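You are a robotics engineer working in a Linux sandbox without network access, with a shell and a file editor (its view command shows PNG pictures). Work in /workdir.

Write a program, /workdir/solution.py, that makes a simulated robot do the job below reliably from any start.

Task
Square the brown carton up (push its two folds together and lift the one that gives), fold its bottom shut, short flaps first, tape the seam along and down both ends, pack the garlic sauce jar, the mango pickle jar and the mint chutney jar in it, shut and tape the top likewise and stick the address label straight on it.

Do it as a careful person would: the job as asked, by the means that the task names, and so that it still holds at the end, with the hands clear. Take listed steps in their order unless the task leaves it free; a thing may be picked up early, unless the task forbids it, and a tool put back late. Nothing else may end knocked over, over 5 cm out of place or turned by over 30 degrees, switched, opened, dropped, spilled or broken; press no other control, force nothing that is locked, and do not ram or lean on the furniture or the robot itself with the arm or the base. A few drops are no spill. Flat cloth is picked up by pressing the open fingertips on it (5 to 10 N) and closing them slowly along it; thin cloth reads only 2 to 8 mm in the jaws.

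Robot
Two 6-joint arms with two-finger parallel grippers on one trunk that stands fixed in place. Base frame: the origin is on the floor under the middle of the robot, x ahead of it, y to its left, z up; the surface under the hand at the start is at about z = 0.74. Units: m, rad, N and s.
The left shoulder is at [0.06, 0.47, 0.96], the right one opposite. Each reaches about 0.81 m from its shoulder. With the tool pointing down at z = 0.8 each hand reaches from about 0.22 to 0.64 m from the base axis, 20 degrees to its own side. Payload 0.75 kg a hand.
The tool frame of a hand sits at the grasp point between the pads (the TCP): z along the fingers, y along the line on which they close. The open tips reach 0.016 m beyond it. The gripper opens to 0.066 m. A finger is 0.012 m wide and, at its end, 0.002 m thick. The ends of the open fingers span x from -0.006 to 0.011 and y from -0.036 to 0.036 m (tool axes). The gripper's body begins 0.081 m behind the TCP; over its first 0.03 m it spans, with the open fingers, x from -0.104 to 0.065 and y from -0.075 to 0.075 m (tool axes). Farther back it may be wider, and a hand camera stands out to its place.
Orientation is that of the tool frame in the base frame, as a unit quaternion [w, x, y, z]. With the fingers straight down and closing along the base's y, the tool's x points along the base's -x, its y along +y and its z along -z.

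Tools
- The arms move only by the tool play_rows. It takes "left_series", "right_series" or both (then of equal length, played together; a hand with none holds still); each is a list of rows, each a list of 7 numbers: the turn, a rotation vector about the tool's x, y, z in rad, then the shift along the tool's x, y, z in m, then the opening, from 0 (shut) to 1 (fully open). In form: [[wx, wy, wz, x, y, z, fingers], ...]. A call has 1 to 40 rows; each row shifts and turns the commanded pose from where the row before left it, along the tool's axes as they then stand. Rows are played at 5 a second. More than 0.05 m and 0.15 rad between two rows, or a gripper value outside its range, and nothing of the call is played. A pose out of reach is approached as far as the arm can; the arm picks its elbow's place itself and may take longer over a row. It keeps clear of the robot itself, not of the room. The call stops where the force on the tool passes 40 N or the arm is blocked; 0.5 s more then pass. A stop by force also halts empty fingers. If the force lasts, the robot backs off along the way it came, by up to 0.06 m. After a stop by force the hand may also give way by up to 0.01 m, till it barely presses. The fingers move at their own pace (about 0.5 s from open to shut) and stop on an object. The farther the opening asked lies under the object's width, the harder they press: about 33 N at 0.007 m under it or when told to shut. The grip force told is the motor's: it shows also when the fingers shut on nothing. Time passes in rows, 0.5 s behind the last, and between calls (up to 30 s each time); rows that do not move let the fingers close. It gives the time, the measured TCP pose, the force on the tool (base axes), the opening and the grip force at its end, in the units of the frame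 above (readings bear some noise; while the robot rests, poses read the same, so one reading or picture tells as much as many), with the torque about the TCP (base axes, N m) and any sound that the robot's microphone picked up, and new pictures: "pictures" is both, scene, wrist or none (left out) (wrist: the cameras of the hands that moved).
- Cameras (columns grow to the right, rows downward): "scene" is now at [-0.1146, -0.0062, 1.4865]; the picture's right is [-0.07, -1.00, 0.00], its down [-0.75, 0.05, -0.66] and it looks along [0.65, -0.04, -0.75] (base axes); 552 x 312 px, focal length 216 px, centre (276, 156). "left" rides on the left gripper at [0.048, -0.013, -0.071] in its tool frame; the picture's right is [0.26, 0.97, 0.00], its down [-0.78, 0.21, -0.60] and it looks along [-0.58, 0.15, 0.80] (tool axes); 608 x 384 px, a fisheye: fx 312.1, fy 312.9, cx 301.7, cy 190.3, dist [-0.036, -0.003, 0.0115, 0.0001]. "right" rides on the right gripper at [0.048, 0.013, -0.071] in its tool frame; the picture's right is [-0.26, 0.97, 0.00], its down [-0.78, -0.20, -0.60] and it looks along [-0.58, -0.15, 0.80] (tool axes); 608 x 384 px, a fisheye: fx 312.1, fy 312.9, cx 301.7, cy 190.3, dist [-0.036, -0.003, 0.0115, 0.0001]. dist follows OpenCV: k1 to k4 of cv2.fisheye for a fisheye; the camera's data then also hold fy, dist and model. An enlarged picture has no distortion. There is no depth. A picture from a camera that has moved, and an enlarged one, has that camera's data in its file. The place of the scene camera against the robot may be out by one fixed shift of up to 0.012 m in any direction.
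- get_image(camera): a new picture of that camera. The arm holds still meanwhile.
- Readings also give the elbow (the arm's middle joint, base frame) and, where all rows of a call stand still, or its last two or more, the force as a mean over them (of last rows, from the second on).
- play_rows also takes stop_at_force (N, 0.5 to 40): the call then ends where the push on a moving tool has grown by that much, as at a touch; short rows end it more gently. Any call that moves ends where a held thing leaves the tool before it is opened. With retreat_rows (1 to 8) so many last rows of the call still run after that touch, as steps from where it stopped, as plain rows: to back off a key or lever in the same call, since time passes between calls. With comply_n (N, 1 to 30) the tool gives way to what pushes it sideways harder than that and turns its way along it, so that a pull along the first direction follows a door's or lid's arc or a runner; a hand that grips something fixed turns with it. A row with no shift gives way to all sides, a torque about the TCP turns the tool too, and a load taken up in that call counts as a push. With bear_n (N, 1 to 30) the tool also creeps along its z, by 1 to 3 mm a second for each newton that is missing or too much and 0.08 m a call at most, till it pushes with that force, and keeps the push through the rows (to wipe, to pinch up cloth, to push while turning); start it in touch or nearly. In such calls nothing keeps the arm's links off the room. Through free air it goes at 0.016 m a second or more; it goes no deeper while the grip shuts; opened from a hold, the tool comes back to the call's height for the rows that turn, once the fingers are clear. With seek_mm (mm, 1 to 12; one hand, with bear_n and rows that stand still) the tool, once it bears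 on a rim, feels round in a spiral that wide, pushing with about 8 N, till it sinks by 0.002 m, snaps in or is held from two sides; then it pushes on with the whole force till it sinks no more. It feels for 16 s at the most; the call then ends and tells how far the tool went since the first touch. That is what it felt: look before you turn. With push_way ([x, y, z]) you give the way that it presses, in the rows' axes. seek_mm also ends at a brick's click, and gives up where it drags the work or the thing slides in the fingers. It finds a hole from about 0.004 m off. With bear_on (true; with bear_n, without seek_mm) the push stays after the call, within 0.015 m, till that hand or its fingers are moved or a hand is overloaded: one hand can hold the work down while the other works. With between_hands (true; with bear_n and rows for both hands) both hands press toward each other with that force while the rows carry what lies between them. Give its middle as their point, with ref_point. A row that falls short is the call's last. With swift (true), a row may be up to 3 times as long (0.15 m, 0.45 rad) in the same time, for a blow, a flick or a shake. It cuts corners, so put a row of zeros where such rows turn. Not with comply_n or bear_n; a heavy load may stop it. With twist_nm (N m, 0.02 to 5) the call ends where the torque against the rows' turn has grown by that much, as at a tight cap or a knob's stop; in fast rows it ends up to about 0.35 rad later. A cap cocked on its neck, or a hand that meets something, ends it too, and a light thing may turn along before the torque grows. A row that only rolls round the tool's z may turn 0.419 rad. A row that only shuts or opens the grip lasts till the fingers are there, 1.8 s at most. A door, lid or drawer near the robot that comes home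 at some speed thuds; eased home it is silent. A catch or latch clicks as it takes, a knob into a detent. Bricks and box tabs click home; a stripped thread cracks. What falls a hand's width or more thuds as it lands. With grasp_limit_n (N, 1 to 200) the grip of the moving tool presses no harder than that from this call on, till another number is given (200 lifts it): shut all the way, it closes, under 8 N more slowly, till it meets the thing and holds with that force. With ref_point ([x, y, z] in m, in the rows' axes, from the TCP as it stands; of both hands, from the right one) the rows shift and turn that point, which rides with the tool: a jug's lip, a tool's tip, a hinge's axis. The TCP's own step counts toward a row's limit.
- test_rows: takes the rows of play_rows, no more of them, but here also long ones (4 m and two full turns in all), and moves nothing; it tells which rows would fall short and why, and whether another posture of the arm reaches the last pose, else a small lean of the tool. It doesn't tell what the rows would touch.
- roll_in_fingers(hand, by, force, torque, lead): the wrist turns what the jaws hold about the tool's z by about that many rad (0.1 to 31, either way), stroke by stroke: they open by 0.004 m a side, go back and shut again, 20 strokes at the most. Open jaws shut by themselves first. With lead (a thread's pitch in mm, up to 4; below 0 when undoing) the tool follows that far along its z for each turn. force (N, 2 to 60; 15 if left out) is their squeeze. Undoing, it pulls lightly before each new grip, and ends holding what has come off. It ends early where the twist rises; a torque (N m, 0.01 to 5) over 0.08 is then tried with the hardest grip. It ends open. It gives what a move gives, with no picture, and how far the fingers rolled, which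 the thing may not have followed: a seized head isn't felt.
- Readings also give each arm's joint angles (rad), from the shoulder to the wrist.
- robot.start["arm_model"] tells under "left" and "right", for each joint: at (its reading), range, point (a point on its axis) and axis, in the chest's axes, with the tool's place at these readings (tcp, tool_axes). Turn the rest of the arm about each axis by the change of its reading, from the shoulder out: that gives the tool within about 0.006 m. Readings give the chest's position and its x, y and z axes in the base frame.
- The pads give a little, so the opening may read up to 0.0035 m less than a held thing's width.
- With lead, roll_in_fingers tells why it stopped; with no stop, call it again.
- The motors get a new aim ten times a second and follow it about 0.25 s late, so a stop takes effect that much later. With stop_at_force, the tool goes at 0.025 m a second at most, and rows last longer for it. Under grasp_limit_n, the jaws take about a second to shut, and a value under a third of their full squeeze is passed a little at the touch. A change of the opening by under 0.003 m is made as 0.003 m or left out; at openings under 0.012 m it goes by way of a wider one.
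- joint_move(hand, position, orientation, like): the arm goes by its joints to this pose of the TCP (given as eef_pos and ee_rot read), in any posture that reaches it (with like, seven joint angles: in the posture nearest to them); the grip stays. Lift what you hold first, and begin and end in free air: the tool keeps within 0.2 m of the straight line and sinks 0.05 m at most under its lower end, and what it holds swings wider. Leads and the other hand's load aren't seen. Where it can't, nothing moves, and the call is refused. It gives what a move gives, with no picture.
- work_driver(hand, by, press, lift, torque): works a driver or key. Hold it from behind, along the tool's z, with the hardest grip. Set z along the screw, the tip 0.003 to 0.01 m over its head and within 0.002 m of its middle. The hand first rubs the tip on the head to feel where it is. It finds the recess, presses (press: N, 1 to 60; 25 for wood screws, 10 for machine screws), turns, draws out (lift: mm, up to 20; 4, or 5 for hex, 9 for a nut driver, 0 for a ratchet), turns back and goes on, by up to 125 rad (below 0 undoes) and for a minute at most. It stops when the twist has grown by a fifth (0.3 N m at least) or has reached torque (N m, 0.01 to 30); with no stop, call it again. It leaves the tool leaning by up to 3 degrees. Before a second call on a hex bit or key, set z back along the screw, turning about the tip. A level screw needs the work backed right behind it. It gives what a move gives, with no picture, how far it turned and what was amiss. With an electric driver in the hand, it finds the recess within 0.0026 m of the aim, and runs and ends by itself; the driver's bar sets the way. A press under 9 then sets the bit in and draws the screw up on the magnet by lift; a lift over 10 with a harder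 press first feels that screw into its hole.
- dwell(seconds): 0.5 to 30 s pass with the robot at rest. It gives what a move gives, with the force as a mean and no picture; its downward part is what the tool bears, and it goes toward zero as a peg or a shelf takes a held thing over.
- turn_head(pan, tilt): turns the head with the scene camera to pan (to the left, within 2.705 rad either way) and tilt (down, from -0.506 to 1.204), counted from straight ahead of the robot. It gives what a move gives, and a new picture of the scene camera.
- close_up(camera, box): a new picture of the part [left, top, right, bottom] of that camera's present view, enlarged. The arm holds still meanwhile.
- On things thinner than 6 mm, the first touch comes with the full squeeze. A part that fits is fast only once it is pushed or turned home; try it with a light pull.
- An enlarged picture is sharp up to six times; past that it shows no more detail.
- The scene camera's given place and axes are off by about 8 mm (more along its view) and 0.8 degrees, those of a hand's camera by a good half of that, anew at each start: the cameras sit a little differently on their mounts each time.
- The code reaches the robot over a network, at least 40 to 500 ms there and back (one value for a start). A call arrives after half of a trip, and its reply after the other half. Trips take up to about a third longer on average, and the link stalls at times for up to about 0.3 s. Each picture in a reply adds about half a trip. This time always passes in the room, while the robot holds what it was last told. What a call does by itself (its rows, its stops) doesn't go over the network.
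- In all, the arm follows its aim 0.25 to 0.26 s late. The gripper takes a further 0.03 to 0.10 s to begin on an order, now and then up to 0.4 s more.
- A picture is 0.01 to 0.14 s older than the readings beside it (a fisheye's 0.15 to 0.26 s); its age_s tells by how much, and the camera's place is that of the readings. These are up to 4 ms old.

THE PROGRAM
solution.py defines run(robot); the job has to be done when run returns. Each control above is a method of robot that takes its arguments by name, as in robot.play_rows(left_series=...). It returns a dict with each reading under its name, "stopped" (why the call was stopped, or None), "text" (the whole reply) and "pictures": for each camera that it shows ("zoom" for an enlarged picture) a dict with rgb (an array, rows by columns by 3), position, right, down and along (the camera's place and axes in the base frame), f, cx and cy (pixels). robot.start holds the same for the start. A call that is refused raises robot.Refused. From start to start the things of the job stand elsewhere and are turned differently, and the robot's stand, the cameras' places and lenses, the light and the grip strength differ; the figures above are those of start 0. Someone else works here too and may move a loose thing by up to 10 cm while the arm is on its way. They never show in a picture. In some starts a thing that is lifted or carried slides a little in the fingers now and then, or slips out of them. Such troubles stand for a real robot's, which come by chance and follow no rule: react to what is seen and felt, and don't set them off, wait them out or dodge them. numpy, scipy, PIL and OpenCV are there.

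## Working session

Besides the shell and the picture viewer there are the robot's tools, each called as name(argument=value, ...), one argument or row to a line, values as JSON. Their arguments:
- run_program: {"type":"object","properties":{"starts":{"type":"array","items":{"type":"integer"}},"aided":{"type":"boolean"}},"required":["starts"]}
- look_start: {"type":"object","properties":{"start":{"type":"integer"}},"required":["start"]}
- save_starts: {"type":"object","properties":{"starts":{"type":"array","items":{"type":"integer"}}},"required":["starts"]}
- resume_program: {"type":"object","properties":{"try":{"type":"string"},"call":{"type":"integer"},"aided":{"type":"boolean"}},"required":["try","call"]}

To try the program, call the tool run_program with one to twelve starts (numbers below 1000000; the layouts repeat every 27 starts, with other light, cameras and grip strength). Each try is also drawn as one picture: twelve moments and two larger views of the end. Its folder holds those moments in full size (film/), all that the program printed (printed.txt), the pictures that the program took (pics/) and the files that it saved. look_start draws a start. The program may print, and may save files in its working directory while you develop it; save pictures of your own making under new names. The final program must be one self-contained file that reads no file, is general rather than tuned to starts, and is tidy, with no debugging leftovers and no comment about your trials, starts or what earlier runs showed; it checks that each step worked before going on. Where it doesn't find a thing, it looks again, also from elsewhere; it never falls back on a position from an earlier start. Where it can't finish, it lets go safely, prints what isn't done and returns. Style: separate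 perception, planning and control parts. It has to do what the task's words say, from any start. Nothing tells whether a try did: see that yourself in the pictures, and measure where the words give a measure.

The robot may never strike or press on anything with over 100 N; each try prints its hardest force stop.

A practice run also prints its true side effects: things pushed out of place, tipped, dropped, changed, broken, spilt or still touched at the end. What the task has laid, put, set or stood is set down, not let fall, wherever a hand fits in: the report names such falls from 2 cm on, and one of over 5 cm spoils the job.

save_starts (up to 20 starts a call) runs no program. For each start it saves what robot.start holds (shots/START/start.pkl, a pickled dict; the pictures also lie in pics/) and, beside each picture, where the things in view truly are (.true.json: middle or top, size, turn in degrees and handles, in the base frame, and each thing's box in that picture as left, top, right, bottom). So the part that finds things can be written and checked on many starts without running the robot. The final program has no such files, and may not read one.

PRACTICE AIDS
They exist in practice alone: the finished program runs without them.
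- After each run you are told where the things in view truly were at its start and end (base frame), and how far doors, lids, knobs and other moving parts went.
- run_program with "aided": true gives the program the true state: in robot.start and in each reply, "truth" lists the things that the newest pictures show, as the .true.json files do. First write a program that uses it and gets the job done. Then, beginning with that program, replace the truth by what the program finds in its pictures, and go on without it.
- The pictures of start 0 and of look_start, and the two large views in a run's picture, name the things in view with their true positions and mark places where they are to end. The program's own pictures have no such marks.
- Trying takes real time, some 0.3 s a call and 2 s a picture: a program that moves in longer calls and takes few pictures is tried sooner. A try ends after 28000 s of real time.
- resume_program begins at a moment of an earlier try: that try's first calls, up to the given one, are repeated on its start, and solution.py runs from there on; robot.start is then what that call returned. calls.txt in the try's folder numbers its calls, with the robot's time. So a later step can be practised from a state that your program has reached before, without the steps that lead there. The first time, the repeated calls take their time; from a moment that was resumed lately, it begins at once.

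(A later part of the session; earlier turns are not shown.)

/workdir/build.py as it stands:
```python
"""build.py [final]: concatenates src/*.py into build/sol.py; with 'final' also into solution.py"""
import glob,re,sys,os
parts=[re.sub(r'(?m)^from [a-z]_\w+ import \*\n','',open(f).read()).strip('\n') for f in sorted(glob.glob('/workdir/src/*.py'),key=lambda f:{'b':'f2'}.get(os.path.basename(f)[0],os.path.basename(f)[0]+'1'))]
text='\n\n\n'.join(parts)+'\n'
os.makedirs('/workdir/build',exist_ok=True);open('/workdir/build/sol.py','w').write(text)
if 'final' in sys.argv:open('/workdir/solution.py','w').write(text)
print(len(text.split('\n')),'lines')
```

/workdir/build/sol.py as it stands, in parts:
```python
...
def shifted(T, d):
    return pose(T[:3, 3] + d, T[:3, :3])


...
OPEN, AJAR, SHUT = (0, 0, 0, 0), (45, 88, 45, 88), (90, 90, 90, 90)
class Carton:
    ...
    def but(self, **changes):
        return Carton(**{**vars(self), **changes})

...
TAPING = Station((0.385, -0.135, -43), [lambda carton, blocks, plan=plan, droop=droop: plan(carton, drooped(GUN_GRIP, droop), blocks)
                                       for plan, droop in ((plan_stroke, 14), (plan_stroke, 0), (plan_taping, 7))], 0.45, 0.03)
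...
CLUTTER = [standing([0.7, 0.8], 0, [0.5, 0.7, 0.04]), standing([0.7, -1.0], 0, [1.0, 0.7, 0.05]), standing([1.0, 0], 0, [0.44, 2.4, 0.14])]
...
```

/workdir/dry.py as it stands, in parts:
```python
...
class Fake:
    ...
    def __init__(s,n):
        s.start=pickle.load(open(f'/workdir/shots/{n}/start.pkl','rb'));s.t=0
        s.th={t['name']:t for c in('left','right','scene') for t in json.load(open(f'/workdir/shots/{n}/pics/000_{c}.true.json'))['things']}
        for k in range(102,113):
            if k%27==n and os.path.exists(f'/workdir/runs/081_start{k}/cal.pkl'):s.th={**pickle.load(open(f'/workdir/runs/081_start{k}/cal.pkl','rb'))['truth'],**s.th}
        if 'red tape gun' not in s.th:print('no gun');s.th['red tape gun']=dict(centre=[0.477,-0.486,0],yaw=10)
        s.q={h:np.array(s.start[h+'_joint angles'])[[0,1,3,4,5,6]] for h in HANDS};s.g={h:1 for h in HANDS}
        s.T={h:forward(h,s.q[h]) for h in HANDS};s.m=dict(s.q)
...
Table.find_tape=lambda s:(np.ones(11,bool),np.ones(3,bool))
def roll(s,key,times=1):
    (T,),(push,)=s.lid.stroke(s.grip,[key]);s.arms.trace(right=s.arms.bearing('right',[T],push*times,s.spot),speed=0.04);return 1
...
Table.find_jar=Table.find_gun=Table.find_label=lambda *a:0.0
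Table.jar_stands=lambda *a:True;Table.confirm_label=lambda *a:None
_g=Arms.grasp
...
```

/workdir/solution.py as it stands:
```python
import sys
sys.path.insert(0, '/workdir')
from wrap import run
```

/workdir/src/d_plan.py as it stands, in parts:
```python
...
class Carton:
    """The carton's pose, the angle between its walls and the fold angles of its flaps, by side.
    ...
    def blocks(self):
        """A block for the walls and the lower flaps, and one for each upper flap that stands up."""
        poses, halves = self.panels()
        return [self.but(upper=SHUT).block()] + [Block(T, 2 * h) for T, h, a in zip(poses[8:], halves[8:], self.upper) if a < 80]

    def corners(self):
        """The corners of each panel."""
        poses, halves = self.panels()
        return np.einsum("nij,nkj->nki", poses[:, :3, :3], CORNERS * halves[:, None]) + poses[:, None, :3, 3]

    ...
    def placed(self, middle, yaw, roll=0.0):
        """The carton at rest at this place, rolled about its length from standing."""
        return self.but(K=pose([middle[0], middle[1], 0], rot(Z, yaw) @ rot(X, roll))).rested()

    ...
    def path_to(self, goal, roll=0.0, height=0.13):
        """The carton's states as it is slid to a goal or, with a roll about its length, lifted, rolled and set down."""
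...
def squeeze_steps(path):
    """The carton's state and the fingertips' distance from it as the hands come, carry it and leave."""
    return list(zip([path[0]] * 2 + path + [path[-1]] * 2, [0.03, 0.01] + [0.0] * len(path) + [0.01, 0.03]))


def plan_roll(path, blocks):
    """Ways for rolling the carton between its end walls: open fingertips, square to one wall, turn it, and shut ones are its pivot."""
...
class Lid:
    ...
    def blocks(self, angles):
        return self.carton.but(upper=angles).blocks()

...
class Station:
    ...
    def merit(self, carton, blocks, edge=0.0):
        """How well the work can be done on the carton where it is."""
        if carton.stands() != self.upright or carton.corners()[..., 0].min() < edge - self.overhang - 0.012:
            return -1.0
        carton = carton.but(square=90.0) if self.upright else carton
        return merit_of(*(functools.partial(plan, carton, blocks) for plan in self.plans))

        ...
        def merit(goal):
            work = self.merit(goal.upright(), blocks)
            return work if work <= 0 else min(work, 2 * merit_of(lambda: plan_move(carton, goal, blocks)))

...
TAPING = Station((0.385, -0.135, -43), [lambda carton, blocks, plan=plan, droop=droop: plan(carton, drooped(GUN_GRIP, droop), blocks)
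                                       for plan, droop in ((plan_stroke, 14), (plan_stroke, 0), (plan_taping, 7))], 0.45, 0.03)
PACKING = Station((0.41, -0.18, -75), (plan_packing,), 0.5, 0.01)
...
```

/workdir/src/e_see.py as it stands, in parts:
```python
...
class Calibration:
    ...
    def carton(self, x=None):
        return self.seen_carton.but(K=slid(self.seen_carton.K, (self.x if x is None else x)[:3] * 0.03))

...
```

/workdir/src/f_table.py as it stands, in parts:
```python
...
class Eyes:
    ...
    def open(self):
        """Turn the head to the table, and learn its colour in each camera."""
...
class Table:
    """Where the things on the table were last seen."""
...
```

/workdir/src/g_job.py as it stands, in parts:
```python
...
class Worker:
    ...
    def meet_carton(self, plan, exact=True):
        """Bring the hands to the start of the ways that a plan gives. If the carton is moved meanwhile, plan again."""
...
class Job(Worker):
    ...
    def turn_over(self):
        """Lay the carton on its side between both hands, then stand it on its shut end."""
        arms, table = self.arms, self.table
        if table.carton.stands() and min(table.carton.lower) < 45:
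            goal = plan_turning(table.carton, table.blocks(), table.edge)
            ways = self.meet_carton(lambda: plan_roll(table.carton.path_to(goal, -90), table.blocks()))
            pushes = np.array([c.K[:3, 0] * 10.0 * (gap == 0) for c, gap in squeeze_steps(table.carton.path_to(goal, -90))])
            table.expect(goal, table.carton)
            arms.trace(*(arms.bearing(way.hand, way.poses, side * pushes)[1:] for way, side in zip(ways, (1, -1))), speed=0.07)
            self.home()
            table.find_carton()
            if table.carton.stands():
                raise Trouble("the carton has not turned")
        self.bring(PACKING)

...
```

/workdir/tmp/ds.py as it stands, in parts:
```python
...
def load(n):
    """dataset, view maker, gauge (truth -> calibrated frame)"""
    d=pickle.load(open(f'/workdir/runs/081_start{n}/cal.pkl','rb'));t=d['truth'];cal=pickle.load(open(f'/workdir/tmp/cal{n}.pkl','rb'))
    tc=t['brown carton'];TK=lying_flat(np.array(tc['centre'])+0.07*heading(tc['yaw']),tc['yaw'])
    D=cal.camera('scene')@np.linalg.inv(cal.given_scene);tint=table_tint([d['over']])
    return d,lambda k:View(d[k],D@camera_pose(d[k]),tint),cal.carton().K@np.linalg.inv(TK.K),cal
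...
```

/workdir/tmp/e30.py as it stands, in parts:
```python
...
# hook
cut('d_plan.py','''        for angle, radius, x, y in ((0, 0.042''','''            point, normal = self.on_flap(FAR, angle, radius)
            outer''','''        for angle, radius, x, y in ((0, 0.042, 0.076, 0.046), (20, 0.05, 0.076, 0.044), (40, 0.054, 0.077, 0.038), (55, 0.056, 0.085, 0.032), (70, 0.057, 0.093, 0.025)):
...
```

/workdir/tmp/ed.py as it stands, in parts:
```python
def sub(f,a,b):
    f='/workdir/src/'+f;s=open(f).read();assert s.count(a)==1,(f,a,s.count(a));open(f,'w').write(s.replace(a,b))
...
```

```bash
cd /workdir && cat src/f_table.py; sed -n 128,190p wrap.py; cat tmp/h_hook.py
```

```text
from e_see import *

# ======================================================================
# Perception: the cameras and the table
# ======================================================================

class Eyes:
    """Takes pictures, and gives them as views from where the cameras truly are."""

    def __init__(self, robot, arms):
        self.robot, self.arms = robot, arms
        self.calibration = self.lens = self.tint = None

    def open(self):
        """Turn the head to the table, and learn its colour in each camera."""
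        start = self.robot.start
        mounts = {h: np.linalg.inv(read_pose(start, h)) @ camera_pose(start["pictures"][h]) for h in HANDS}
        pictures = {"scene": self.arms.take(self.robot.turn_head(pan=-0.1, tilt=0.9))["pictures"]["scene"]}
        self.calibration = Calibration(mounts, camera_pose(pictures["scene"]))
        pictures.update({h: self._picture(h) for h in HANDS})
        self.lens = {name: View(picture, None, 0.0) for name, picture in pictures.items()}
        pictures["scene"] = self._picture("scene", *WHOLE_TABLE)
        self.tint = {name: table_tint([picture]) for name, picture in pictures.items()}

    def joints(self, name):
        return None if name == "scene" else self.arms.read_joints(name)

    def place(self, name):
        return self.calibration.camera(name, self.joints(name))

    def _picture(self, name, point=None, half=None):
        if point is None or name != "scene":
            return self.arms.take(self.robot.get_image(camera=name))["pictures"][name]
        lens, T = self.lens[name], self.place(name)
        size = np.array(lens.rgb.shape[1::-1])
        reach = np.minimum(half * lens.f[0] / np.linalg.norm(point - T[:3, 3]) * size / size[0], size / 2)
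        centre = np.clip(lens.project(point, T), reach, size - reach)
        box = np.clip(np.r_[centre - reach, centre + reach], 0, np.r_[size, size])
        return self.arms.take(self.robot.close_up(camera=name, box=box.tolist()))["pictures"]["zoom"]

    def look(self, name, point=None, half=None):
        """A view through a camera; through the scene camera, of this much to either side of a point."""
        picture = self._picture(name, point, half)
        given = self.calibration.given_scene if name == "scene" else camera_pose(picture)
        return View(picture, self.place(name) @ np.linalg.inv(given) @ camera_pose(picture), self.tint[name])


WHOLE_TABLE = (np.array([0.48, -0.08, 0.76]), 0.85)
BOARD_SIZE, LABEL_HEIGHT = np.array([0.23, 0.11, 0.009]), 0.075
UNSEEN = [standing([0.7, 0], 0, [1.0, 2.4, 0.11]), standing([0.9, -0.1], 0, [0.6, 0.9, 0.28])]
CLUTTER = [standing([0.7, 0.8], 0, [0.5, 0.7, 0.04]), standing([0.7, -1.0], 0, [1.0, 0.7, 0.05]), standing([1.0, 0], 0, [0.44, 2.4, 0.14])]


class Table:
    """Where the things on the table were last seen."""

    def __init__(self, eyes):
        self.eyes = eyes
        self.edge = self.carton = self.gun = self.label = self.board = self.leaflet = None
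        self.jars, self.packed = {}, []
        self.perhaps = []

    # ---- as obstacles

    def jar_posts(self, but=()):
        return [jar_post(foot) for name, foot in self.jars.items() if name not in (*but, *self.eyes.arms.held())]

    def blocks(self, but=()):
        """Blocks round all things but the carton, those named and those in the hands."""
        blocks = CLUTTER + self.jar_posts(but)
        if "board" not in but:
            blocks.append(standing(self.board[:3, 3], yaw_of(self.board[:3, 0]), BOARD_SIZE))
        blocks.append(Block(self.leaflet @ pose([0.0965, 0, 0.121], rot(Y, 30)), [0.046, 0.42, 0.306]))
        feeder = apply(self.label, [0.033 if "label" in but else 0.021, 0, 0])
        blocks.append(standing(feeder, yaw_of(self.label[:3, 0]), [0.118 if "label" in but else 0.142, 0.12, LABEL_HEIGHT - 0.004 * ("label" in but)]))
        if "tape gun" not in (*but, *self.eyes.arms.held()):
            blocks += gun_blocks(self.gun)
        return blocks

    def all_blocks(self, but=()):
        return UNSEEN if self.carton is None else self.blocks(but) + [self.carton.block()]

    # ---- finding things

    def locate(self, look, T, within, turn):
        """The pose of a thing that was within this distance and turn of T. If it is not seen there, look wider, and from the hands."""
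        for camera, reach in (("scene", within), ("scene", within + 0.15), ("left", within + 0.15), ("right", within + 0.15)):
            U = look.find(self.eyes.look(camera, T[:3, 3], max(1.9 * (look.size + reach), 0.2)), T, reach, turn)
            if U is not None and camera == "scene" and reach > 0.05:
                closer = look.find(self.eyes.look(camera, U[:3, 3], max(1.6 * look.size, 0.2)), U, 0.03, 7)
                U = U if closer is None else closer
            if U is not None:
                return U
        raise Trouble(f"the {look.name} is not to be seen")

    def survey(self):
        """Find everything, knowing only which part of the table each thing is kept on."""
        view = self.eyes.look("scene", *WHOLE_TABLE)
        self.edge = find_edge(view)

        def anywhere(look, middle, within, turn):
            T = pose(middle, np.eye(3))
            U = look.find(view, T, within, turn)
            return self.locate(look, T, within, turn) if U is None else self.locate(look, U, 0.03, 7)

        self.leaflet = anywhere(LEAFLET_LOOK, [0.7, -0.1, TABLE], 0.25, 35)
        self.gun = anywhere(GUN_LOOK, [0.47, -0.44, GUN_HEIGHT], 0.22, 56)
        self.label = anywhere(LABEL_LOOK, [0.54, 0.23, TABLE + LABEL_HEIGHT], 0.22, 56)
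        self.jars = {name: anywhere(look, [0.38, 0.24, TABLE + BOARD_SIZE[2]], 0.25, 0)[:3, 3] for name, look in JAR_LOOKS.items()}
        feet = np.array(list(self.jars.values()))
        row = np.linalg.svd(feet - feet.mean(axis=0))[2][0]
        self.board = pose([*feet.mean(axis=0)[:2], TABLE], rot(Z, yaw_of(row)))
        self.carton = lying_flat([0.45, -0.1], -90)
        self.find_carton(0.3, 60, sure=0.3)

    def ground(self, point):
        """The spot under a point where a jar would stand."""
        on_board = (np.abs(apply(np.linalg.inv(self.board), point)[:2]) < BOARD_SIZE[:2] / 2).all()
        return np.array([point[0], point[1], TABLE + BOARD_SIZE[2] * on_board])

    def find_jar(self, name, hand=None):
        """Find a jar again, through a hand's camera if that sees it. Gives how far it was from where it was thought to be."""
        old = self.jars[name]
        foot = find_lid(self.eyes.look(hand), old) if hand else None
        if foot is None:
            foot = self.locate(JAR_LOOKS[name], pose(old, np.eye(3)), 0.03, 0)[:3, 3]
            if self.ground(foot)[2] != old[2]:
                foot = self.locate(JAR_LOOKS[name], pose(self.ground(foot), np.eye(3)), 0.03, 0)[:3, 3]
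        self.jars[name] = foot
        return float(np.linalg.norm(self.jars[name] - old))

    def note_jar(self, name, foot):
        """Note where a jar has been stood, on the table or in the carton."""
        self.jars[name] = foot
        if (np.abs(apply(np.linalg.inv(self.carton.K), foot)) < HALF).all():
            self.packed.append(name)
            del self.jars[name]

    def jar_stands(self, foot, hand):
        """Whether a hand's camera sees a jar stand on this spot."""
        return find_lid(self.eyes.look(hand), foot) is not None

    def spots(self):
        """Spots between the arms where a jar can stand, on the table or on the board."""
        grid = np.array([self.ground([x, y, 0]) for x in np.arange(self.edge + 0.045, 0.5, 0.02) for y in np.arange(-0.1, 0.13, 0.02)])
        beyond = (np.abs(apply(np.linalg.inv(self.board), grid)[:, :2]) - BOARD_SIZE[:2] / 2).max(axis=1)
        return grid[np.abs(beyond) > JAR_RADIUS + 0.008]

    def find_gun(self, hand=None):
        old = self.gun
        U = GUN_LOOK.find(self.eyes.look(hand), old, 0.04, 7) if hand else None
        self.gun = self.locate(GUN_LOOK, old, 0.03, 35) if U is None else U
        return float(np.linalg.norm(apply(self.gun, GUN_GRIP[:3, 3]) - apply(old, GUN_GRIP[:3, 3])))

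    def label_at(self, place, within=0.03, turn=7):
        """The label's pose if the scene camera sees it near this place, or None."""
        return LABEL_LOOK.find(self.eyes.look("scene", place[:3, 3], 0.2), place, within, turn)

    def find_label(self, hand):
        """Find the label again. The hand's camera sees it edge on, and can only tell that it is still there."""
        old, seen = self.label, self.label_at(self.label)
        if seen is not None or LABEL_LOOK.find(self.eyes.look(hand), old, 0.04, 7) is None:
            self.label = self.locate(LABEL_LOOK, old, 0.03, 35) if seen is None else seen
        return float(np.linalg.norm(apply(self.label, LABEL_PINCH) - apply(old, LABEL_PINCH)))

    def expect(self, carton, *others):
        """Note how the carton is going to be, and how else it may turn out."""
        self.carton, self.perhaps = carton, others

    def find_carton(self, within=0.05, turn=28, sure=0.72):
        """Find the carton again, within this distance and turn of a state that it is expected in, till so much of its outline matches."""
        states, matches = [self.carton, *self.perhaps], [(None, 0.0)]
        for camera, reach, swing in (("scene", within, turn), ("scene", within + 0.15, 90), ("left", 0.2, 90), ("right", 0.2, 90)):
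            view = self.view_of_carton(None, camera, 1.8 * max(reach - 0.05, 0))
            found = [search_carton(view, state, reach, np.linspace(-swing, swing, 2 * (swing // 7) + 1)) for state in states]
            found = [c for c, score in sorted(found, key=lambda f: -f[1])[:3] if score > 0.4]
            if found and camera == "scene" and reach > 0.05:
                view = self.view_of_carton(found[0])
            matches += [match_carton(view, c) for c in found]
            carton, share = max(matches, key=lambda match: match[1])
            if share > (sure if (camera, reach) == ("scene", within) else 0.7 * sure):
                return self.expect(carton)
        raise Trouble("the carton is not to be seen as it should be")

    def find_all(self):
        for name in self.jars:
            self.find_jar(name)
        self.find_gun()
        self.find_carton()

    def view_of_carton(self, carton=None, camera="scene", more=0.0):
        carton = carton or self.carton
        return self.eyes.look(camera, carton.middle(), 1.35 * np.linalg.norm(carton.block().half) + more)

    def carton_is_still(self):
        """Whether what the hands leave to be seen of the carton is where it was."""
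        carton, share = fit_carton(self.view_of_carton(), self.carton, 0.008)
        return share > 0.25 and alike(carton.K, self.carton.K)

    def find_grip(self, grip):
        """How the gun lies in the right hand, which took it with this grip."""
        hand = self.eyes.arms.pose("right")
        seen, share = fit_grip(self.eyes.look("scene", (hand @ np.linalg.inv(grip))[:3, 3], 0.3), hand, grip)
        if share < 0.25:
            raise Trouble("the tape gun is not to be seen in the hand")
        return seen

    def find_tape(self):
        """Which lengths of tape are seen to differ from the card beside them, along the seam and down the left wall."""
        view, lid = self.view_of_carton(), Lid(self.carton)

        def contrast(middles):
            def colour(ys):
                pixels = view.project(apply(lid.T, np.array([[m + y * Y for y in ys] for m in middles])))
                return np.column_stack([np.median(view.sample(image, pixels), axis=1) for image in (*view.tint.transpose(2, 0, 1), 0.6 * view.light)])

            ys = np.linspace(0.007, 0.017, 5)
            return colour(np.r_[ys, -ys]) - colour(np.r_[ys + 0.028, -ys - 0.028])

        top = contrast(np.linspace([0.097, 0, CARD / 2], [-0.097, 0, CARD / 2], 11))
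        wall = contrast(np.array([[-HALF[0], 0, z] for z in (-0.01, -0.028, -0.047)]))
        return top[:, 1] > 0.3, np.linalg.norm(wall, axis=1) > 0.065

    def confirm_label(self, place):
        """See that the label lies straight at this place on the carton."""
        seen = self.label_at(place, 0.04, 21)
        if seen is None or not alike(seen, pose(seen[:3, 3], place[:3, :3]), 1.4):
            raise Trouble("the label is not seen to lie straight on the carton")
Job.attempt=attempt
def _print(*a):
    log('PRINT',*a);print('[%d]'%G.robot.n,*[str(x)[:110] for x in a]);G.most=getattr(G,'most',99)-1
    if G.most<0:raise Stop
sol.print=_print
def run(robot,cfg=None):
    cfg=cfg or json.load(open('/workdir/cfg.json'));G.until=cfg.get('until',99);G.times=[];G.robot=Proxy(robot);print(time.strftime('%H:%M:%S'),end=' ')
    p=robot.start.get('pictures',{}).get('zoom')
    G.most=cfg.get('troubles',5);G.limit=cfg.get('limit',1500)
    if 'resumes' in cfg:
        for c in cfg['resumes']:
            d,n=c['at'];d='/workdir/runs/'+d
            with open(d+'/replies.pkl','rb') as f:
                while True:
                    rec=pickle.load(f)
                    if rec[0]==n:break
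            if abs(float([l for l in open(d+'/calls.txt') if l.split()[0]==str(n)][0].split()[1])-robot.start['time_s'])<0.06 and (p is None or np.allclose(np.r_[rec[3]['pictures']['zoom']['along'],rec[3]['pictures']['zoom']['f']],np.r_[p['along'],p['f']])):cfg={**c,'resume':'%s/st/%d.pkl'%(d,n)};G.until=cfg.get('until',99);break
        else:raise SystemError('no state')
    if cfg.get('hook'):exec(open(cfg['hook']).read(),globals())
    try:
        if cfg.get('resume'):
            G.job,G.step,G.robot.n,G.robot.truth=Un(open(cfg['resume'],'rb')).load();G.step=cfg.get('step',G.step)
            if cfg.get('first'):exec(cfg['first'],{**globals(),'job':G.job})
        else:G.job=Job(G.robot)
        G.job.run()
    except Stop:
        log('stop')
        if G.order==G.until:G.step=G.until;save()
    except Exception:log('CRASH',traceback.format_exc());print('CRASH',traceback.format_exc()[-400:])
    print('steps',*G.times,'cpu %.0f'%time.process_time(),time.strftime('%H:%M:%S'))

def step_log(cls,name,line):
    """log a line after each call of an Arms method"""
    watch(cls,name,lambda s,r,*a,**k:line(s))
def lidline(arms):
    Ti=np.linalg.inv(Lid(G.job.table.carton).T);G.robot.now=arms.reading.get('truth',[])
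    return ' '.join('%s e%s F%s g%.0f'%(h[0],mm(Ti[:3,:3]@arms.miss(h)),np.round(arms.reading[h+'_wrist_force']).astype(int),arms.gap(h)*1e3) for h in HANDS)+re.sub(r'z\[.*?\]','',truth_line())
def true_gun(truth,near):
    """The gun's true pose, from its truth record and a pose near it."""
    t=[t for t in truth if t['name']=='red tape gun']
    if not t:return None
    t=t[0];box=CORNERS*np.array(t['size'])/2
    from scipy.optimize import least_squares
    def at(x):return pose(x[:3],near[:3,:3]@rot_exp(x[3:]))
    def res(x):
        T=at(x);z=apply(T,box)[:,2]
        return np.r_[(x[:3]-t['centre'])/3e-4,(apply(T,[-0.0935,-0.0172,0])-t['handles'][0])/3e-4,(np.array([z.min(),z.max()])-t['foot_top_z'])/3e-4,(np.degrees(np.arccos(T[2,2]))-t['tilt'])/.3,((yaw_of(T[:3,0])-t['yaw']+180)%360-180)*np.hypot(*T[:2,0])/.3]
    s=least_squares(res,np.r_[t['centre'],0,0,0]);return at(s.x)
def traced(name):
    f=getattr(Job,name)
    def g(s,*a,**k):
        G.lid=getattr(G,'lid',0)+1
        try:return f(s,*a,**k)
        finally:G.lid-=1
    setattr(Job,name,g)
for n in ('hook_longs','fold_longs'):traced(n)
watch(Arms,'follow',lambda s,r,*a,**k:lidline(s) if getattr(G,'lid',0) and (k.get('left') is not None and k.get('right') is not None) else None)
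_fg=Table.find_grip
def fg(s,g):
    try:r=_fg(s,g)
    except Trouble as e:log('GRIP TROUBLE',e);r=None
    t=true_grip(s.eyes.arms,g)
    if t is not None and (r is None or abs(beta(r)-beta(t))>3):
        log('GRIP OVERRIDDEN',gdesc(t));return drooped(g,beta(t)-beta(g))
    return r if r is not None else drooped(g,7)
Table.find_grip=fg
```

```bash
cd /workdir && python3 - <<'E'
s=open('dry.py').read()
s=s.replace("def roll(s,key,times=1):","def roll(s,key,times=1,feel=True):")
s=s.replace("Table.jar_stands=lambda *a:True;","Table.label_at=lambda *a:None;Table.jar_stands=lambda *a:True;")
open('dry.py','w').write(s)
E
python3 build.py; ls shots; (timeout 500 python3 dry.py 0 1 3 4 21 > tmp/dA.txt 2>&1 &  timeout 500 python3 dry.py 22 23 24 25 26 > tmp/dB.txt 2>&1; wait); cat tmp/dA.txt tmp/dB.txt
```

```text
2682 lines
0
1
10
11
12
13
14
15
16
17
18
19
2
20
21
22
23
24
25
26
3
4
5
6
7
8
9
layout 0
09:49:49 [304] The carton is packed, taped and labelled.
steps 0:6 1:57 2:134 3:289 4:329 5:500 6:573 7:734 8:786 cpu 26 09:50:15
layout 1
09:50:15 [309] The carton is packed, taped and labelled.
steps 0:5 1:72 2:143 3:298 4:339 5:510 6:577 7:736 8:788 cpu 55 09:50:44
layout 3
09:50:44 [309] The carton is packed, taped and labelled.
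steps 0:6 1:73 2:153 3:302 4:342 5:510 6:583 7:737 8:788 cpu 83 09:51:12
layout 4
09:51:12 [296] The carton is packed, taped and labelled.
steps 0:5 1:72 2:151 3:301 4:344 5:486 6:558 7:714 8:765 cpu 114 09:51:44
layout 21
09:51:44 [311] The carton is packed, taped and labelled.
steps 0:5 1:72 2:152 3:308 4:348 5:518 6:591 7:753 8:805 cpu 143 09:52:13
layout 22
09:49:49 [298] The carton is packed, taped and labelled.
steps 0:5 1:72 2:151 3:307 4:350 5:492 6:558 7:720 8:773 cpu 28 09:50:17
layout 23
09:50:17 [310] The carton is packed, taped and labelled.
steps 0:5 1:75 2:156 3:305 4:348 5:515 6:588 7:743 8:796 cpu 58 09:50:47
layout 24
09:50:47 [303] The carton is packed, taped and labelled.
steps 0:5 1:56 2:135 3:288 4:330 5:500 6:572 7:726 8:779 cpu 85 09:51:15
layout 25
09:51:15 [310] The carton is packed, taped and labelled.
steps 0:6 1:72 2:152 3:308 4:350 5:521 6:593 7:755 8:808 cpu 107 09:51:38
layout 26
09:51:38 [324] The carton is packed, taped and labelled.
steps 0:5 1:115 2:192 3:348 4:390 5:557 6:626 7:781 8:848 cpu 149 09:52:20
```

```bash
cd /workdir/tmp && cat > e31.py <<'E'
from ed import *
sub('g_job',"""            ways = self.meet_carton(lambda: plan_roll(table.carton.path_to(goal, -90), table.blocks()))
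            pushes = np.array([c.K[:3, 0] * 10.0 * (gap == 0) for c, gap in squeeze_steps(table.carton.path_to(goal, -90))])
""","""            end = goal.but(K=shifted(goal.K, 0.005 * Z))
            ways = self.meet_carton(lambda: plan_roll(table.carton.path_to(end, -90), table.blocks()))
            pushes = np.array([c.K[:3, 0] * 10.0 * (gap == 0) for c, gap in squeeze_steps(table.carton.path_to(end, -90))])
""")
E
cat ed.py; python3 e31.py; cd .. && python3 build.py && echo '{"hook":"/workdir/tmp/h_hook.py","troubles":5,"limit":1400}' > cfg.json && cat solution.py && timeout 280 python3 dry.py 2 5 6 > tmp/dA.txt 2>&1 & cd /workdir; sleep 3; timeout 280 python3 dry.py 8 10 11 > tmp/dB.txt 2>&1; wait; cat tmp/dA.txt tmp/dB.txt
```

```text
def sub(f,a,b):
    f='/workdir/src/'+f;s=open(f).read();assert s.count(a)==1,(f,a,s.count(a));open(f,'w').write(s.replace(a,b))
def cut(f,a,b,new):
    f='/workdir/src/'+f;s=open(f).read();assert s.count(a)==1,(f,a,s.count(a));i=s.index(a);j=s.index(b,i) if b else len(s);open(f,'w').write(s[:i]+new+s[j:])
2682 lines
import sys
sys.path.insert(0, '/workdir')
from wrap import run
layout 2
no gun
09:52:41 CRASH ook_round
    t.leaflet=P('carton leaflet',TABLE,90);t.leaflet=t.leaflet@pose([-0.088,0,0],np.eye(3))
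              ~^^^^^^^^^^^^^^^^^^^^^^^^^^^
  File "/workdir/dry.py", line 37, in <lambda>
    s.home();th=G.robot.r.th;t=s.table;P=lambda n,z,dy=0:pose([*th[n]['centre'][:2],z],rot(Z,th[n]['yaw']+dy))
                                                                ~~^^^
KeyError: 'carton leaflet'

steps cpu 1 09:52:41
layout 5
no gun
09:52:41 CRASH ook_round
    t.leaflet=P('carton leaflet',TABLE,90);t.leaflet=t.leaflet@pose([-0.088,0,0],np.eye(3))
              ~^^^^^^^^^^^^^^^^^^^^^^^^^^^
  File "/workdir/dry.py", line 37, in <lambda>
    s.home();th=G.robot.r.th;t=s.table;P=lambda n,z,dy=0:pose([*th[n]['centre'][:2],z],rot(Z,th[n]['yaw']+dy))
                                                                ~~^^^
KeyError: 'carton leaflet'

steps cpu 1 09:52:42
layout 6
no gun
09:52:42 CRASH ook_round
    t.leaflet=P('carton leaflet',TABLE,90);t.leaflet=t.leaflet@pose([-0.088,0,0],np.eye(3))
              ~^^^^^^^^^^^^^^^^^^^^^^^^^^^
  File "/workdir/dry.py", line 37, in <lambda>
    s.home();th=G.robot.r.th;t=s.table;P=lambda n,z,dy=0:pose([*th[n]['centre'][:2],z],rot(Z,th[n]['yaw']+dy))
                                                                ~~^^^
KeyError: 'carton leaflet'

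steps cpu 1 09:52:42
layout 8
no gun
09:52:44 CRASH ook_round
    t.leaflet=P('carton leaflet',TABLE,90);t.leaflet=t.leaflet@pose([-0.088,0,0],np.eye(3))
              ~^^^^^^^^^^^^^^^^^^^^^^^^^^^
  File "/workdir/dry.py", line 37, in <lambda>
    s.home();th=G.robot.r.th;t=s.table;P=lambda n,z,dy=0:pose([*th[n]['centre'][:2],z],rot(Z,th[n]['yaw']+dy))
                                                                ~~^^^
KeyError: 'carton leaflet'

steps cpu 1 09:52:44
layout 10
no gun
09:52:44 CRASH ook_round
    t.leaflet=P('carton leaflet',TABLE,90);t.leaflet=t.leaflet@pose([-0.088,0,0],np.eye(3))
              ~^^^^^^^^^^^^^^^^^^^^^^^^^^^
  File "/workdir/dry.py", line 37, in <lambda>
    s.home();th=G.robot.r.th;t=s.table;P=lambda n,z,dy=0:pose([*th[n]['centre'][:2],z],rot(Z,th[n]['yaw']+dy))
                                                                ~~^^^
KeyError: 'carton leaflet'

steps cpu 1 09:52:44
layout 11
no gun
09:52:44 CRASH ook_round
    t.leaflet=P('carton leaflet',TABLE,90);t.leaflet=t.leaflet@pose([-0.088,0,0],np.eye(3))
              ~^^^^^^^^^^^^^^^^^^^^^^^^^^^
  File "/workdir/dry.py", line 37, in <lambda>
    s.home();th=G.robot.r.th;t=s.table;P=lambda n,z,dy=0:pose([*th[n]['centre'][:2],z],rot(Z,th[n]['yaw']+dy))
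                                                                ~~^^^
KeyError: 'carton leaflet'

steps cpu 1 09:52:44Traceback (most recent call last):
  File "/workdir/tmp/e31.py", line 2, in <module>
    sub('g_job',"""            ways = self.meet_carton(lambda: plan_roll(table.carton.path_to(goal, -90), table.blocks()))
    ~~~^^^^^^^^^^^^^^^^^^^^^^^^^^^^^^^^^^^^^^^^^^^^^^^^^^^^^^^^^^^^^^^^^^^^^^^^^^^^^^^^^^^^^^^^^^^^^^^^^^^^^^^^^^^^^^^^^^^
                pushes = np.array([c.K[:3, 0] * 10.0 * (gap == 0) for c, gap in squeeze_steps(table.carton.path_to(goal, -90))])
                ^^^^^^^^^^^^^^^^^^^^^^^^^^^^^^^^^^^^^^^^^^^^^^^^^^^^^^^^^^^^^^^^^^^^^^^^^^^^^^^^^^^^^^^^^^^^^^^^^^^^^^^^^^^^^^^^
    ...<2 lines>...
                pushes = np.array([c.K[:3, 0] * 10.0 * (gap == 0) for c, gap in squeeze_steps(table.carton.path_to(end, -90))])
                ^^^^^^^^^^^^^^^^^^^^^^^^^^^^^^^^^^^^^^^^^^^^^^^^^^^^^^^^^^^^^^^^^^^^^^^^^^^^^^^^^^^^^^^^^^^^^^^^^^^^^^^^^^^^^^^
    """)
    ^^^^
  File "/workdir/tmp/ed.py", line 2, in sub
    f='/workdir/src/'+f;s=open(f).read();assert s.count(a)==1,(f,a,s.count(a));open(f,'w').write(s.replace(a,b))
                          ~~~~^^^
FileNotFoundError: [Errno 2] No such file or directory: '/workdir/src/g_job'
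```

```bash
cd /workdir/tmp && sed -i "s/sub('g_job'/sub('g_job.py'/" e31.py && python3 e31.py && cd .. && python3 build.py && python3 - <<'E'
s=open('dry.py').read()
s=s.replace("        if 'red tape gun' not in s.th:","""        import glob
        for d in sorted(glob.glob('/workdir/runs/0[89][569]*_start*')+glob.glob('/workdir/runs/09*_start*')):
            if int(d.split('start')[1])%27==n and os.path.exists(d+'/replies.pkl'):
                with open(d+'/replies.pkl','rb') as f:
                    for _ in range(8):
                        r=pickle.load(f)[3]
                        if not isinstance(r,str):s.th={**{t['name']:t for t in r.get('truth',[])},**s.th}
                break
        s.th.setdefault('carton leaflet',dict(centre=[0.8,-0.1,0],yaw=-90))
        if 'red tape gun' not in s.th:""")
open('dry.py','w').write(s)
E
timeout 280 python3 dry.py 2 5 7 9 > tmp/dA.txt 2>&1 & cd /workdir; sleep 3; timeout 280 python3 dry.py 12 17 22 > tmp/dB.txt 2>&1; wait; cat tmp/dA.txt tmp/dB.txt
```

```text
2683 lines
layout 2
09:52:53 CRASH carton=lying_flat(K[:3,3],yaw_of(K[:3,0]));log(desc(t.carton),t.edge,short(t.leaflet),yaw_of(t.leaflet[:3,0]),yaw_of(t.label[:3,0]))
      ~~~~~~~~~~~^^^^^^^^^^^^^^^^^^^
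  File "/workdir/wrap.py", line 48, in true_carton
    L={t['name'][13:]:t for t in truth if t['name'].startswith('brown carton') and 'inside' not in t['name']}
                                          ~^^^^^^^^
KeyError: 'name'

steps cpu 1 09:52:53
layout 5
09:52:53 CRASH carton=lying_flat(K[:3,3],yaw_of(K[:3,0]));log(desc(t.carton),t.edge,short(t.leaflet),yaw_of(t.leaflet[:3,0]),yaw_of(t.label[:3,0]))
      ~~~~~~~~~~~^^^^^^^^^^^^^^^^^^^
  File "/workdir/wrap.py", line 48, in true_carton
    L={t['name'][13:]:t for t in truth if t['name'].startswith('brown carton') and 'inside' not in t['name']}
                                          ~^^^^^^^^
KeyError: 'name'

steps cpu 1 09:52:53
layout 7
09:52:53 CRASH carton=lying_flat(K[:3,3],yaw_of(K[:3,0]));log(desc(t.carton),t.edge,short(t.leaflet),yaw_of(t.leaflet[:3,0]),yaw_of(t.label[:3,0]))
      ~~~~~~~~~~~^^^^^^^^^^^^^^^^^^^
  File "/workdir/wrap.py", line 48, in true_carton
    L={t['name'][13:]:t for t in truth if t['name'].startswith('brown carton') and 'inside' not in t['name']}
                                          ~^^^^^^^^
KeyError: 'name'

steps cpu 1 09:52:53
layout 9
09:52:53 CRASH carton=lying_flat(K[:3,3],yaw_of(K[:3,0]));log(desc(t.carton),t.edge,short(t.leaflet),yaw_of(t.leaflet[:3,0]),yaw_of(t.label[:3,0]))
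      ~~~~~~~~~~~^^^^^^^^^^^^^^^^^^^
  File "/workdir/wrap.py", line 48, in true_carton
    L={t['name'][13:]:t for t in truth if t['name'].startswith('brown carton') and 'inside' not in t['name']}
                                          ~^^^^^^^^
KeyError: 'name'

steps cpu 1 09:52:53
layout 12
09:52:56 CRASH carton=lying_flat(K[:3,3],yaw_of(K[:3,0]));log(desc(t.carton),t.edge,short(t.leaflet),yaw_of(t.leaflet[:3,0]),yaw_of(t.label[:3,0]))
      ~~~~~~~~~~~^^^^^^^^^^^^^^^^^^^
  File "/workdir/wrap.py", line 48, in true_carton
    L={t['name'][13:]:t for t in truth if t['name'].startswith('brown carton') and 'inside' not in t['name']}
                                          ~^^^^^^^^
KeyError: 'name'

steps cpu 1 09:52:56
layout 17
09:52:56 CRASH carton=lying_flat(K[:3,3],yaw_of(K[:3,0]));log(desc(t.carton),t.edge,short(t.leaflet),yaw_of(t.leaflet[:3,0]),yaw_of(t.label[:3,0]))
      ~~~~~~~~~~~^^^^^^^^^^^^^^^^^^^
  File "/workdir/wrap.py", line 48, in true_carton
    L={t['name'][13:]:t for t in truth if t['name'].startswith('brown carton') and 'inside' not in t['name']}
                                          ~^^^^^^^^
KeyError: 'name'

steps cpu 1 09:52:56
layout 22
09:52:56 [298] The carton is packed, taped and labelled.
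steps 0:5 1:72 2:151 3:307 4:350 5:492 6:558 7:720 8:772 cpu 29 09:53:24
```

```bash
cd /workdir && sed -i "s/dict(centre=\[0.8,-0.1,0\],yaw=-90)/dict(name='carton leaflet',centre=[0.8,-0.1,0],yaw=-90)/; s/dict(centre=\[0.477,-0.486,0\],yaw=10)/dict(name='red tape gun',centre=[0.477,-0.486,0],yaw=10)/" dry.py; python3 - <<'E'
import pickle,glob
d=glob.glob('/workdir/runs/086_start218')[0]
with open(d+'/replies.pkl','rb') as f:
    for _ in range(12):
        r=pickle.load(f); print(r[0],r[1],[ (t['name'],t['centre'],t['yaw']) for t in r[3].get('truth',[]) if 'leaf' in t['name']])
E
timeout 280 python3 dry.py 2 5 7 > tmp/dA.txt 2>&1 & cd /workdir; sleep 3; timeout 280 python3 dry.py 12 17 9 > tmp/dB.txt 2>&1; wait; cat tmp/dA.txt tmp/dB.txt
```

```text
0 start []
1 joint_move []
2 joint_move []
3 play_rows []
4 turn_head []
5 get_image []
6 get_image []
7 close_up []
8 close_up []
9 close_up []
10 close_up []
11 close_up []
layout 2
09:53:32 [69] Trouble in taping the bottom: there is no place for the carton where the hands can work on it
[69] Trouble in taping the bottom: there is no place for the carton where the hands can work on it
[69] Trouble in taping the bottom: there is no place for the carton where the hands can work on it
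[69] Trouble in taping the bottom: there is no place for the carton where the hands can work on it
[69] Trouble in taping the bottom: there is no place for the carton where the hands can work on it
[81] Not done: taping the bottom, turning the carton over, packing the jars, folding the top shut, taping the top, 
steps 0:5 1:73 2:152 3:182 cpu 21 09:53:52
layout 5
09:53:52 [310] The carton is packed, taped and labelled.
steps 0:6 1:72 2:152 3:307 4:350 5:523 6:596 7:757 8:808 cpu 56 09:54:27
layout 7
09:54:27 [309] The carton is packed, taped and labelled.
steps 0:6 1:73 2:151 3:305 4:345 5:508 6:580 7:736 8:797 cpu 86 09:54:57
layout 12
09:53:34 [298] The carton is packed, taped and labelled.
steps 0:5 1:74 2:153 3:309 4:352 5:491 6:558 7:719 8:770 cpu 27 09:54:02
layout 17
09:54:02 [310] The carton is packed, taped and labelled.
steps 0:5 1:72 2:152 3:308 4:351 5:521 6:594 7:756 8:806 cpu 54 09:54:29
layout 9
09:54:29 [309] The carton is packed, taped and labelled.
steps 0:5 1:72 2:152 3:303 4:343 5:509 6:582 7:737 8:789 cpu 81 09:54:56
```

```bash
cd /workdir && cat tmp/dry2/log.txt | head -40; cat > tmp/m1.py <<'E'
import sys;sys.path.insert(0,'/workdir')
from wrap import *
c=Carton(np.eye(4),upper=AJAR)
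for yaw in (-29,-36,-43,-50,-57):
    print('yaw',yaw)
    for x in (0.385,0.4,0.415,0.43,0.445):
        row=[]
        for y in (-0.2,-0.17,-0.14,-0.11,-0.08):
            k=c.placed((x,y),yaw);row.append(TAPING.merit(k,CLUTTER))
        print(x,'xmin %.3f'%k.corners()[...,0].min(),np.round(row,2))
E
python3 tmp/m1.py
```

```text
   2     2 == looking the table over
   3     5 (505 -188 746) y-84.3 sq2 lies up[0, 0, 0, 0] lo[0, 0, 0, 0] 0.33308632020114814 (712 -100 740) 0.0 22.0
   3     5 == squaring the carton up
   3     5 > bring SQUARING
   3     5   place [(470 -155 746) y-91.0 sq2 lies up[0, 0, 0, 0] lo[0, 0, 0, 0] 0.3102] 
   3     5   > carry (470 -155 746) y-91.0 sq2 lies up[0, 0, 0, 0] lo[0, 0, 0, 0]
   3     5     > start l:(-0.085,16,-1):0.55 r:(0.0,8,-1):1.00
   9    21     carton (470 -155 746) y-91.0 sq2 lies up[0, 0, 0, 0] lo[0, 0, 0, 0]
   9    21 > start l::0.31 r::1.00
  19    38 touch_folds slack (-7 0 -2) right z -6.7 miss 0.0 
  36    73 carton (470 -184 813) y-91.0 sq83 lies up[0, 0, 0, 0] lo[0, 0, 0, 0]
  36    73 == folding the bottom shut
  36    73 > bring FOLDING
  36    73   place [(420 -60 861) y-92.0 sq83 lies up[0, 0, 0, 0] lo[0, 0, 0, 0] 0.4891] 
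  36    73   > carry (420 -60 861) y-92.0 sq83 lies up[0, 0, 0, 0] lo[0, 0, 0, 0]
  36    73     > start r:(6,60,1,0.0):0.31
  39    82     grasp right carton gap 0.0036 miss (0 0 1) 
  44    95     carton (420 -60 861) y-92.0 sq97 stands up[0, 0, 0, 0] lo[0, 0, 0, 0]
  44    95 > fold_shorts
  44    95   > start l:(-1,15):0.48 r:(-1,15):0.48
  47   110 carton (420 -60 861) y-92.0 sq97 stands up[0, 55, 0, 55] lo[0, 0, 0, 0]
  47   110 > bring FOLDING
  47   110 > hook_longs
  47   110   > start l::0.85 r::0.85
  52   136 carton (420 -60 861) y-92.0 sq97 stands up[34, 85, 34, 85] lo[0, 0, 0, 0]
  52   136 > fold_longs
  52   136   > start l:(1,35,15):0.97 r:(1,35,15):0.97
  57   152 carton (420 -60 861) y-92.0 sq97 stands up[45, 88, 45, 88] lo[0, 0, 0, 0]
  57   152 == taping the bottom
  57   152 > bring TAPING
  57   152   place [(445 -135 861) y-43.0 sq97 stands up[45, 88, 45, 88] lo[0, 0, 0, 0] -1] 
  57   152   > move_gun_aside
  57   152     > take_gun
  57   152       > start r:8:0.74
  61   163       grasp right tape gun gap 0.0220 miss (-0 -0 -0) 
  62   165     > lay_gun (420 -569 769)
  69   182     carton (420 -60 861) y-92.0 sq97 stands up[45, 88, 45, 88] lo[0, 0, 0, 0]
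  69   182   place [(445 -135 861) y-43.0 sq97 stands up[45, 88, 45, 88] lo[0, 0, 0, 0] -1] 
  69   182   > move_gun_aside
  69   182 PRINT Trouble in taping the bottom: there is no place for the carton where the hands can work on it
yaw -29
0.385 xmin 0.256 [-1. -1. -1. -1. -1.]
0.4 xmin 0.271 [-1. -1. -1. -1. -1.]
0.415 xmin 0.286 [-1. -1. -1. -1. -1.]
0.43 xmin 0.301 [-1. -1. -1. -1. -1.]
0.445 xmin 0.316 [-1. -1. -1. -1. -1.]
yaw -36
0.385 xmin 0.256 [ 0.08  0.11  0.06 -1.   -1.  ]
0.4 xmin 0.271 [-1. -1. -1. -1. -1.]
0.415 xmin 0.286 [-1. -1. -1. -1. -1.]
0.43 xmin 0.301 [-1. -1. -1. -1. -1.]
0.445 xmin 0.316 [-1. -1. -1. -1. -1.]
yaw -43
0.385 xmin 0.258 [-0.03  0.63  0.63  0.52 -1.  ]
0.4 xmin 0.273 [-0.11  0.39  0.63  0.54 -1.  ]
0.415 xmin 0.288 [-0.14  0.06  0.37  0.32 -1.  ]
0.43 xmin 0.303 [-1. -1. -1. -1. -1.]
0.445 xmin 0.318 [-1. -1. -1. -1. -1.]
yaw -50
0.385 xmin 0.261 [-0.22 -0.05  0.15 -1.   -1.  ]
0.4 xmin 0.276 [-0.52 -0.11  0.15 -1.   -1.  ]
0.415 xmin 0.291 [-0.89 -0.18 -0.06 -1.   -1.  ]
0.43 xmin 0.306 [-1.   -0.5  -0.11 -1.   -1.  ]
0.445 xmin 0.321 [-1.   -0.91 -0.24 -1.   -1.  ]
yaw -57
0.385 xmin 0.266 [-1. -1. -1. -1. -1.]
0.4 xmin 0.281 [-1. -1. -1. -1. -1.]
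0.415 xmin 0.296 [-1. -1. -1. -1. -1.]
0.43 xmin 0.311 [-1. -1. -1. -1. -1.]
0.445 xmin 0.326 [-1. -1. -1. -1. -1.]
```

```bash
cd /workdir/tmp && cat > e32.py <<'E'
from ed import *
sub('d_plan.py',"(plan_taping, 7))], 0.45, 0.03)","(plan_taping, 7))], 0.45, 0.055)")
E
python3 e32.py; cd .. ; python3 build.py; python3 dry.py 2; echo '{"hook":"/workdir/tmp/h_hook.py","troubles":5,"limit":1400}' > cfg.json; grep -n "place\|start" tmp/dry2/log.txt | cut -c1-150 | tail -50
```

```text
2683 lines
layout 2
09:55:45 [309] The carton is packed, taped and labelled.
steps 0:5 1:73 2:152 3:307 4:349 5:518 6:599 7:759 8:810 cpu 29 09:56:13
5:   3     5   place [(470 -155 746) y-91.0 sq2 lies up[0, 0, 0, 0] lo[0, 0, 0, 0] 0.3102] 
7:   3     5     > start l:(-0.085,16,-1):0.55 r:(0.0,8,-1):1.00
9:   9    21 > start l::0.31 r::1.00
14:  36    73   place [(420 -60 861) y-92.0 sq83 lies up[0, 0, 0, 0] lo[0, 0, 0, 0] 0.4891] 
16:  36    73     > start r:(6,60,1,0.0):0.31
20:  44    95   > start l:(-1,15):0.48 r:(-1,15):0.48
24:  47   110   > start l::0.85 r::0.85
27:  52   136   > start l:(1,35,15):0.97 r:(1,35,15):0.97
31:  57   152   place [(415 -150 861) y-43.0 sq97 stands up[45, 88, 45, 88] lo[0, 0, 0, 0] 0.3793] [6s]
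33:  57   152     > start r:(8,60,1,0.08):0.74
37:  65   169   > start r:8:0.74
40:  70   182   > start r:None:1.00
41:  72   192   > start l:(-0.06,0,0,40,-1):0.77
42:  98   252   > start l:(0.0,0.05,-50,60,1):0.51
47: 119   307 > start l:(210,10):0.27 r:(45,30,1):0.94
50: 122   328   place [(440 -180 792) y-75.0 sq97 lies up[90, 90, 90, 90] lo[0, 0, 0, 0] 1] 
52: 122   328     > start r:(6,30,1,0.0):0.91
58: 130   349   > start l:120:1.00
62: 142   371   > start r:180:0.72
64: 147   385 > start r:(16,array([0.4072,-0.1888,0.7437]),0.012:2.20
68: 155   410   > start l:120:1.00
72: 167   432   > start r:180:0.78
74: 172   446 > start r:(20,array([0.4848,-0.2198,0.7474]),0.010:1.95
78: 180   466   > start l:150:1.00
82: 192   488   > start r:180:0.83
84: 197   501 > start r:(24,array([0.4589,-0.1232,0.7474]),0.008:1.82
88: 205   518   place [(420 -60 792) y-92.0 sq83 stands up[0, 0, 0, 0] lo[90, 90, 90, 90] 0.4891] 
90: 205   518     > start r:(10,0,1,0.0):1.00
94: 213   535   > start l:(-1,15):0.48 r:(-1,15):0.48
98: 216   558   > start l::1.00 r::1.00
101: 221   583   > start l:(1,45,15):0.97 r:(1,35,15):0.97
105: 226   599   place [(415 -135 792) y-43.0 sq83 stands up[45, 88, 45, 88] lo[90, 90, 90, 90] 0.6237] 
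107: 226   599     > start l:(8,-60,1,0.08):0.74
111: 234   621   > start r:8:0.74
114: 239   634   > start r:None:0.63
115: 241   643   > start l:(-0.06,0,0,40,-1):0.80
116: 267   704   > start l:(0.0,0.05,-50,60,1):0.63
122: 287   759   > start l:(20,1):-0.02
124: 294   774 > start l::0.67
125: 297   780 > start r:(150,15,1):0.85
```

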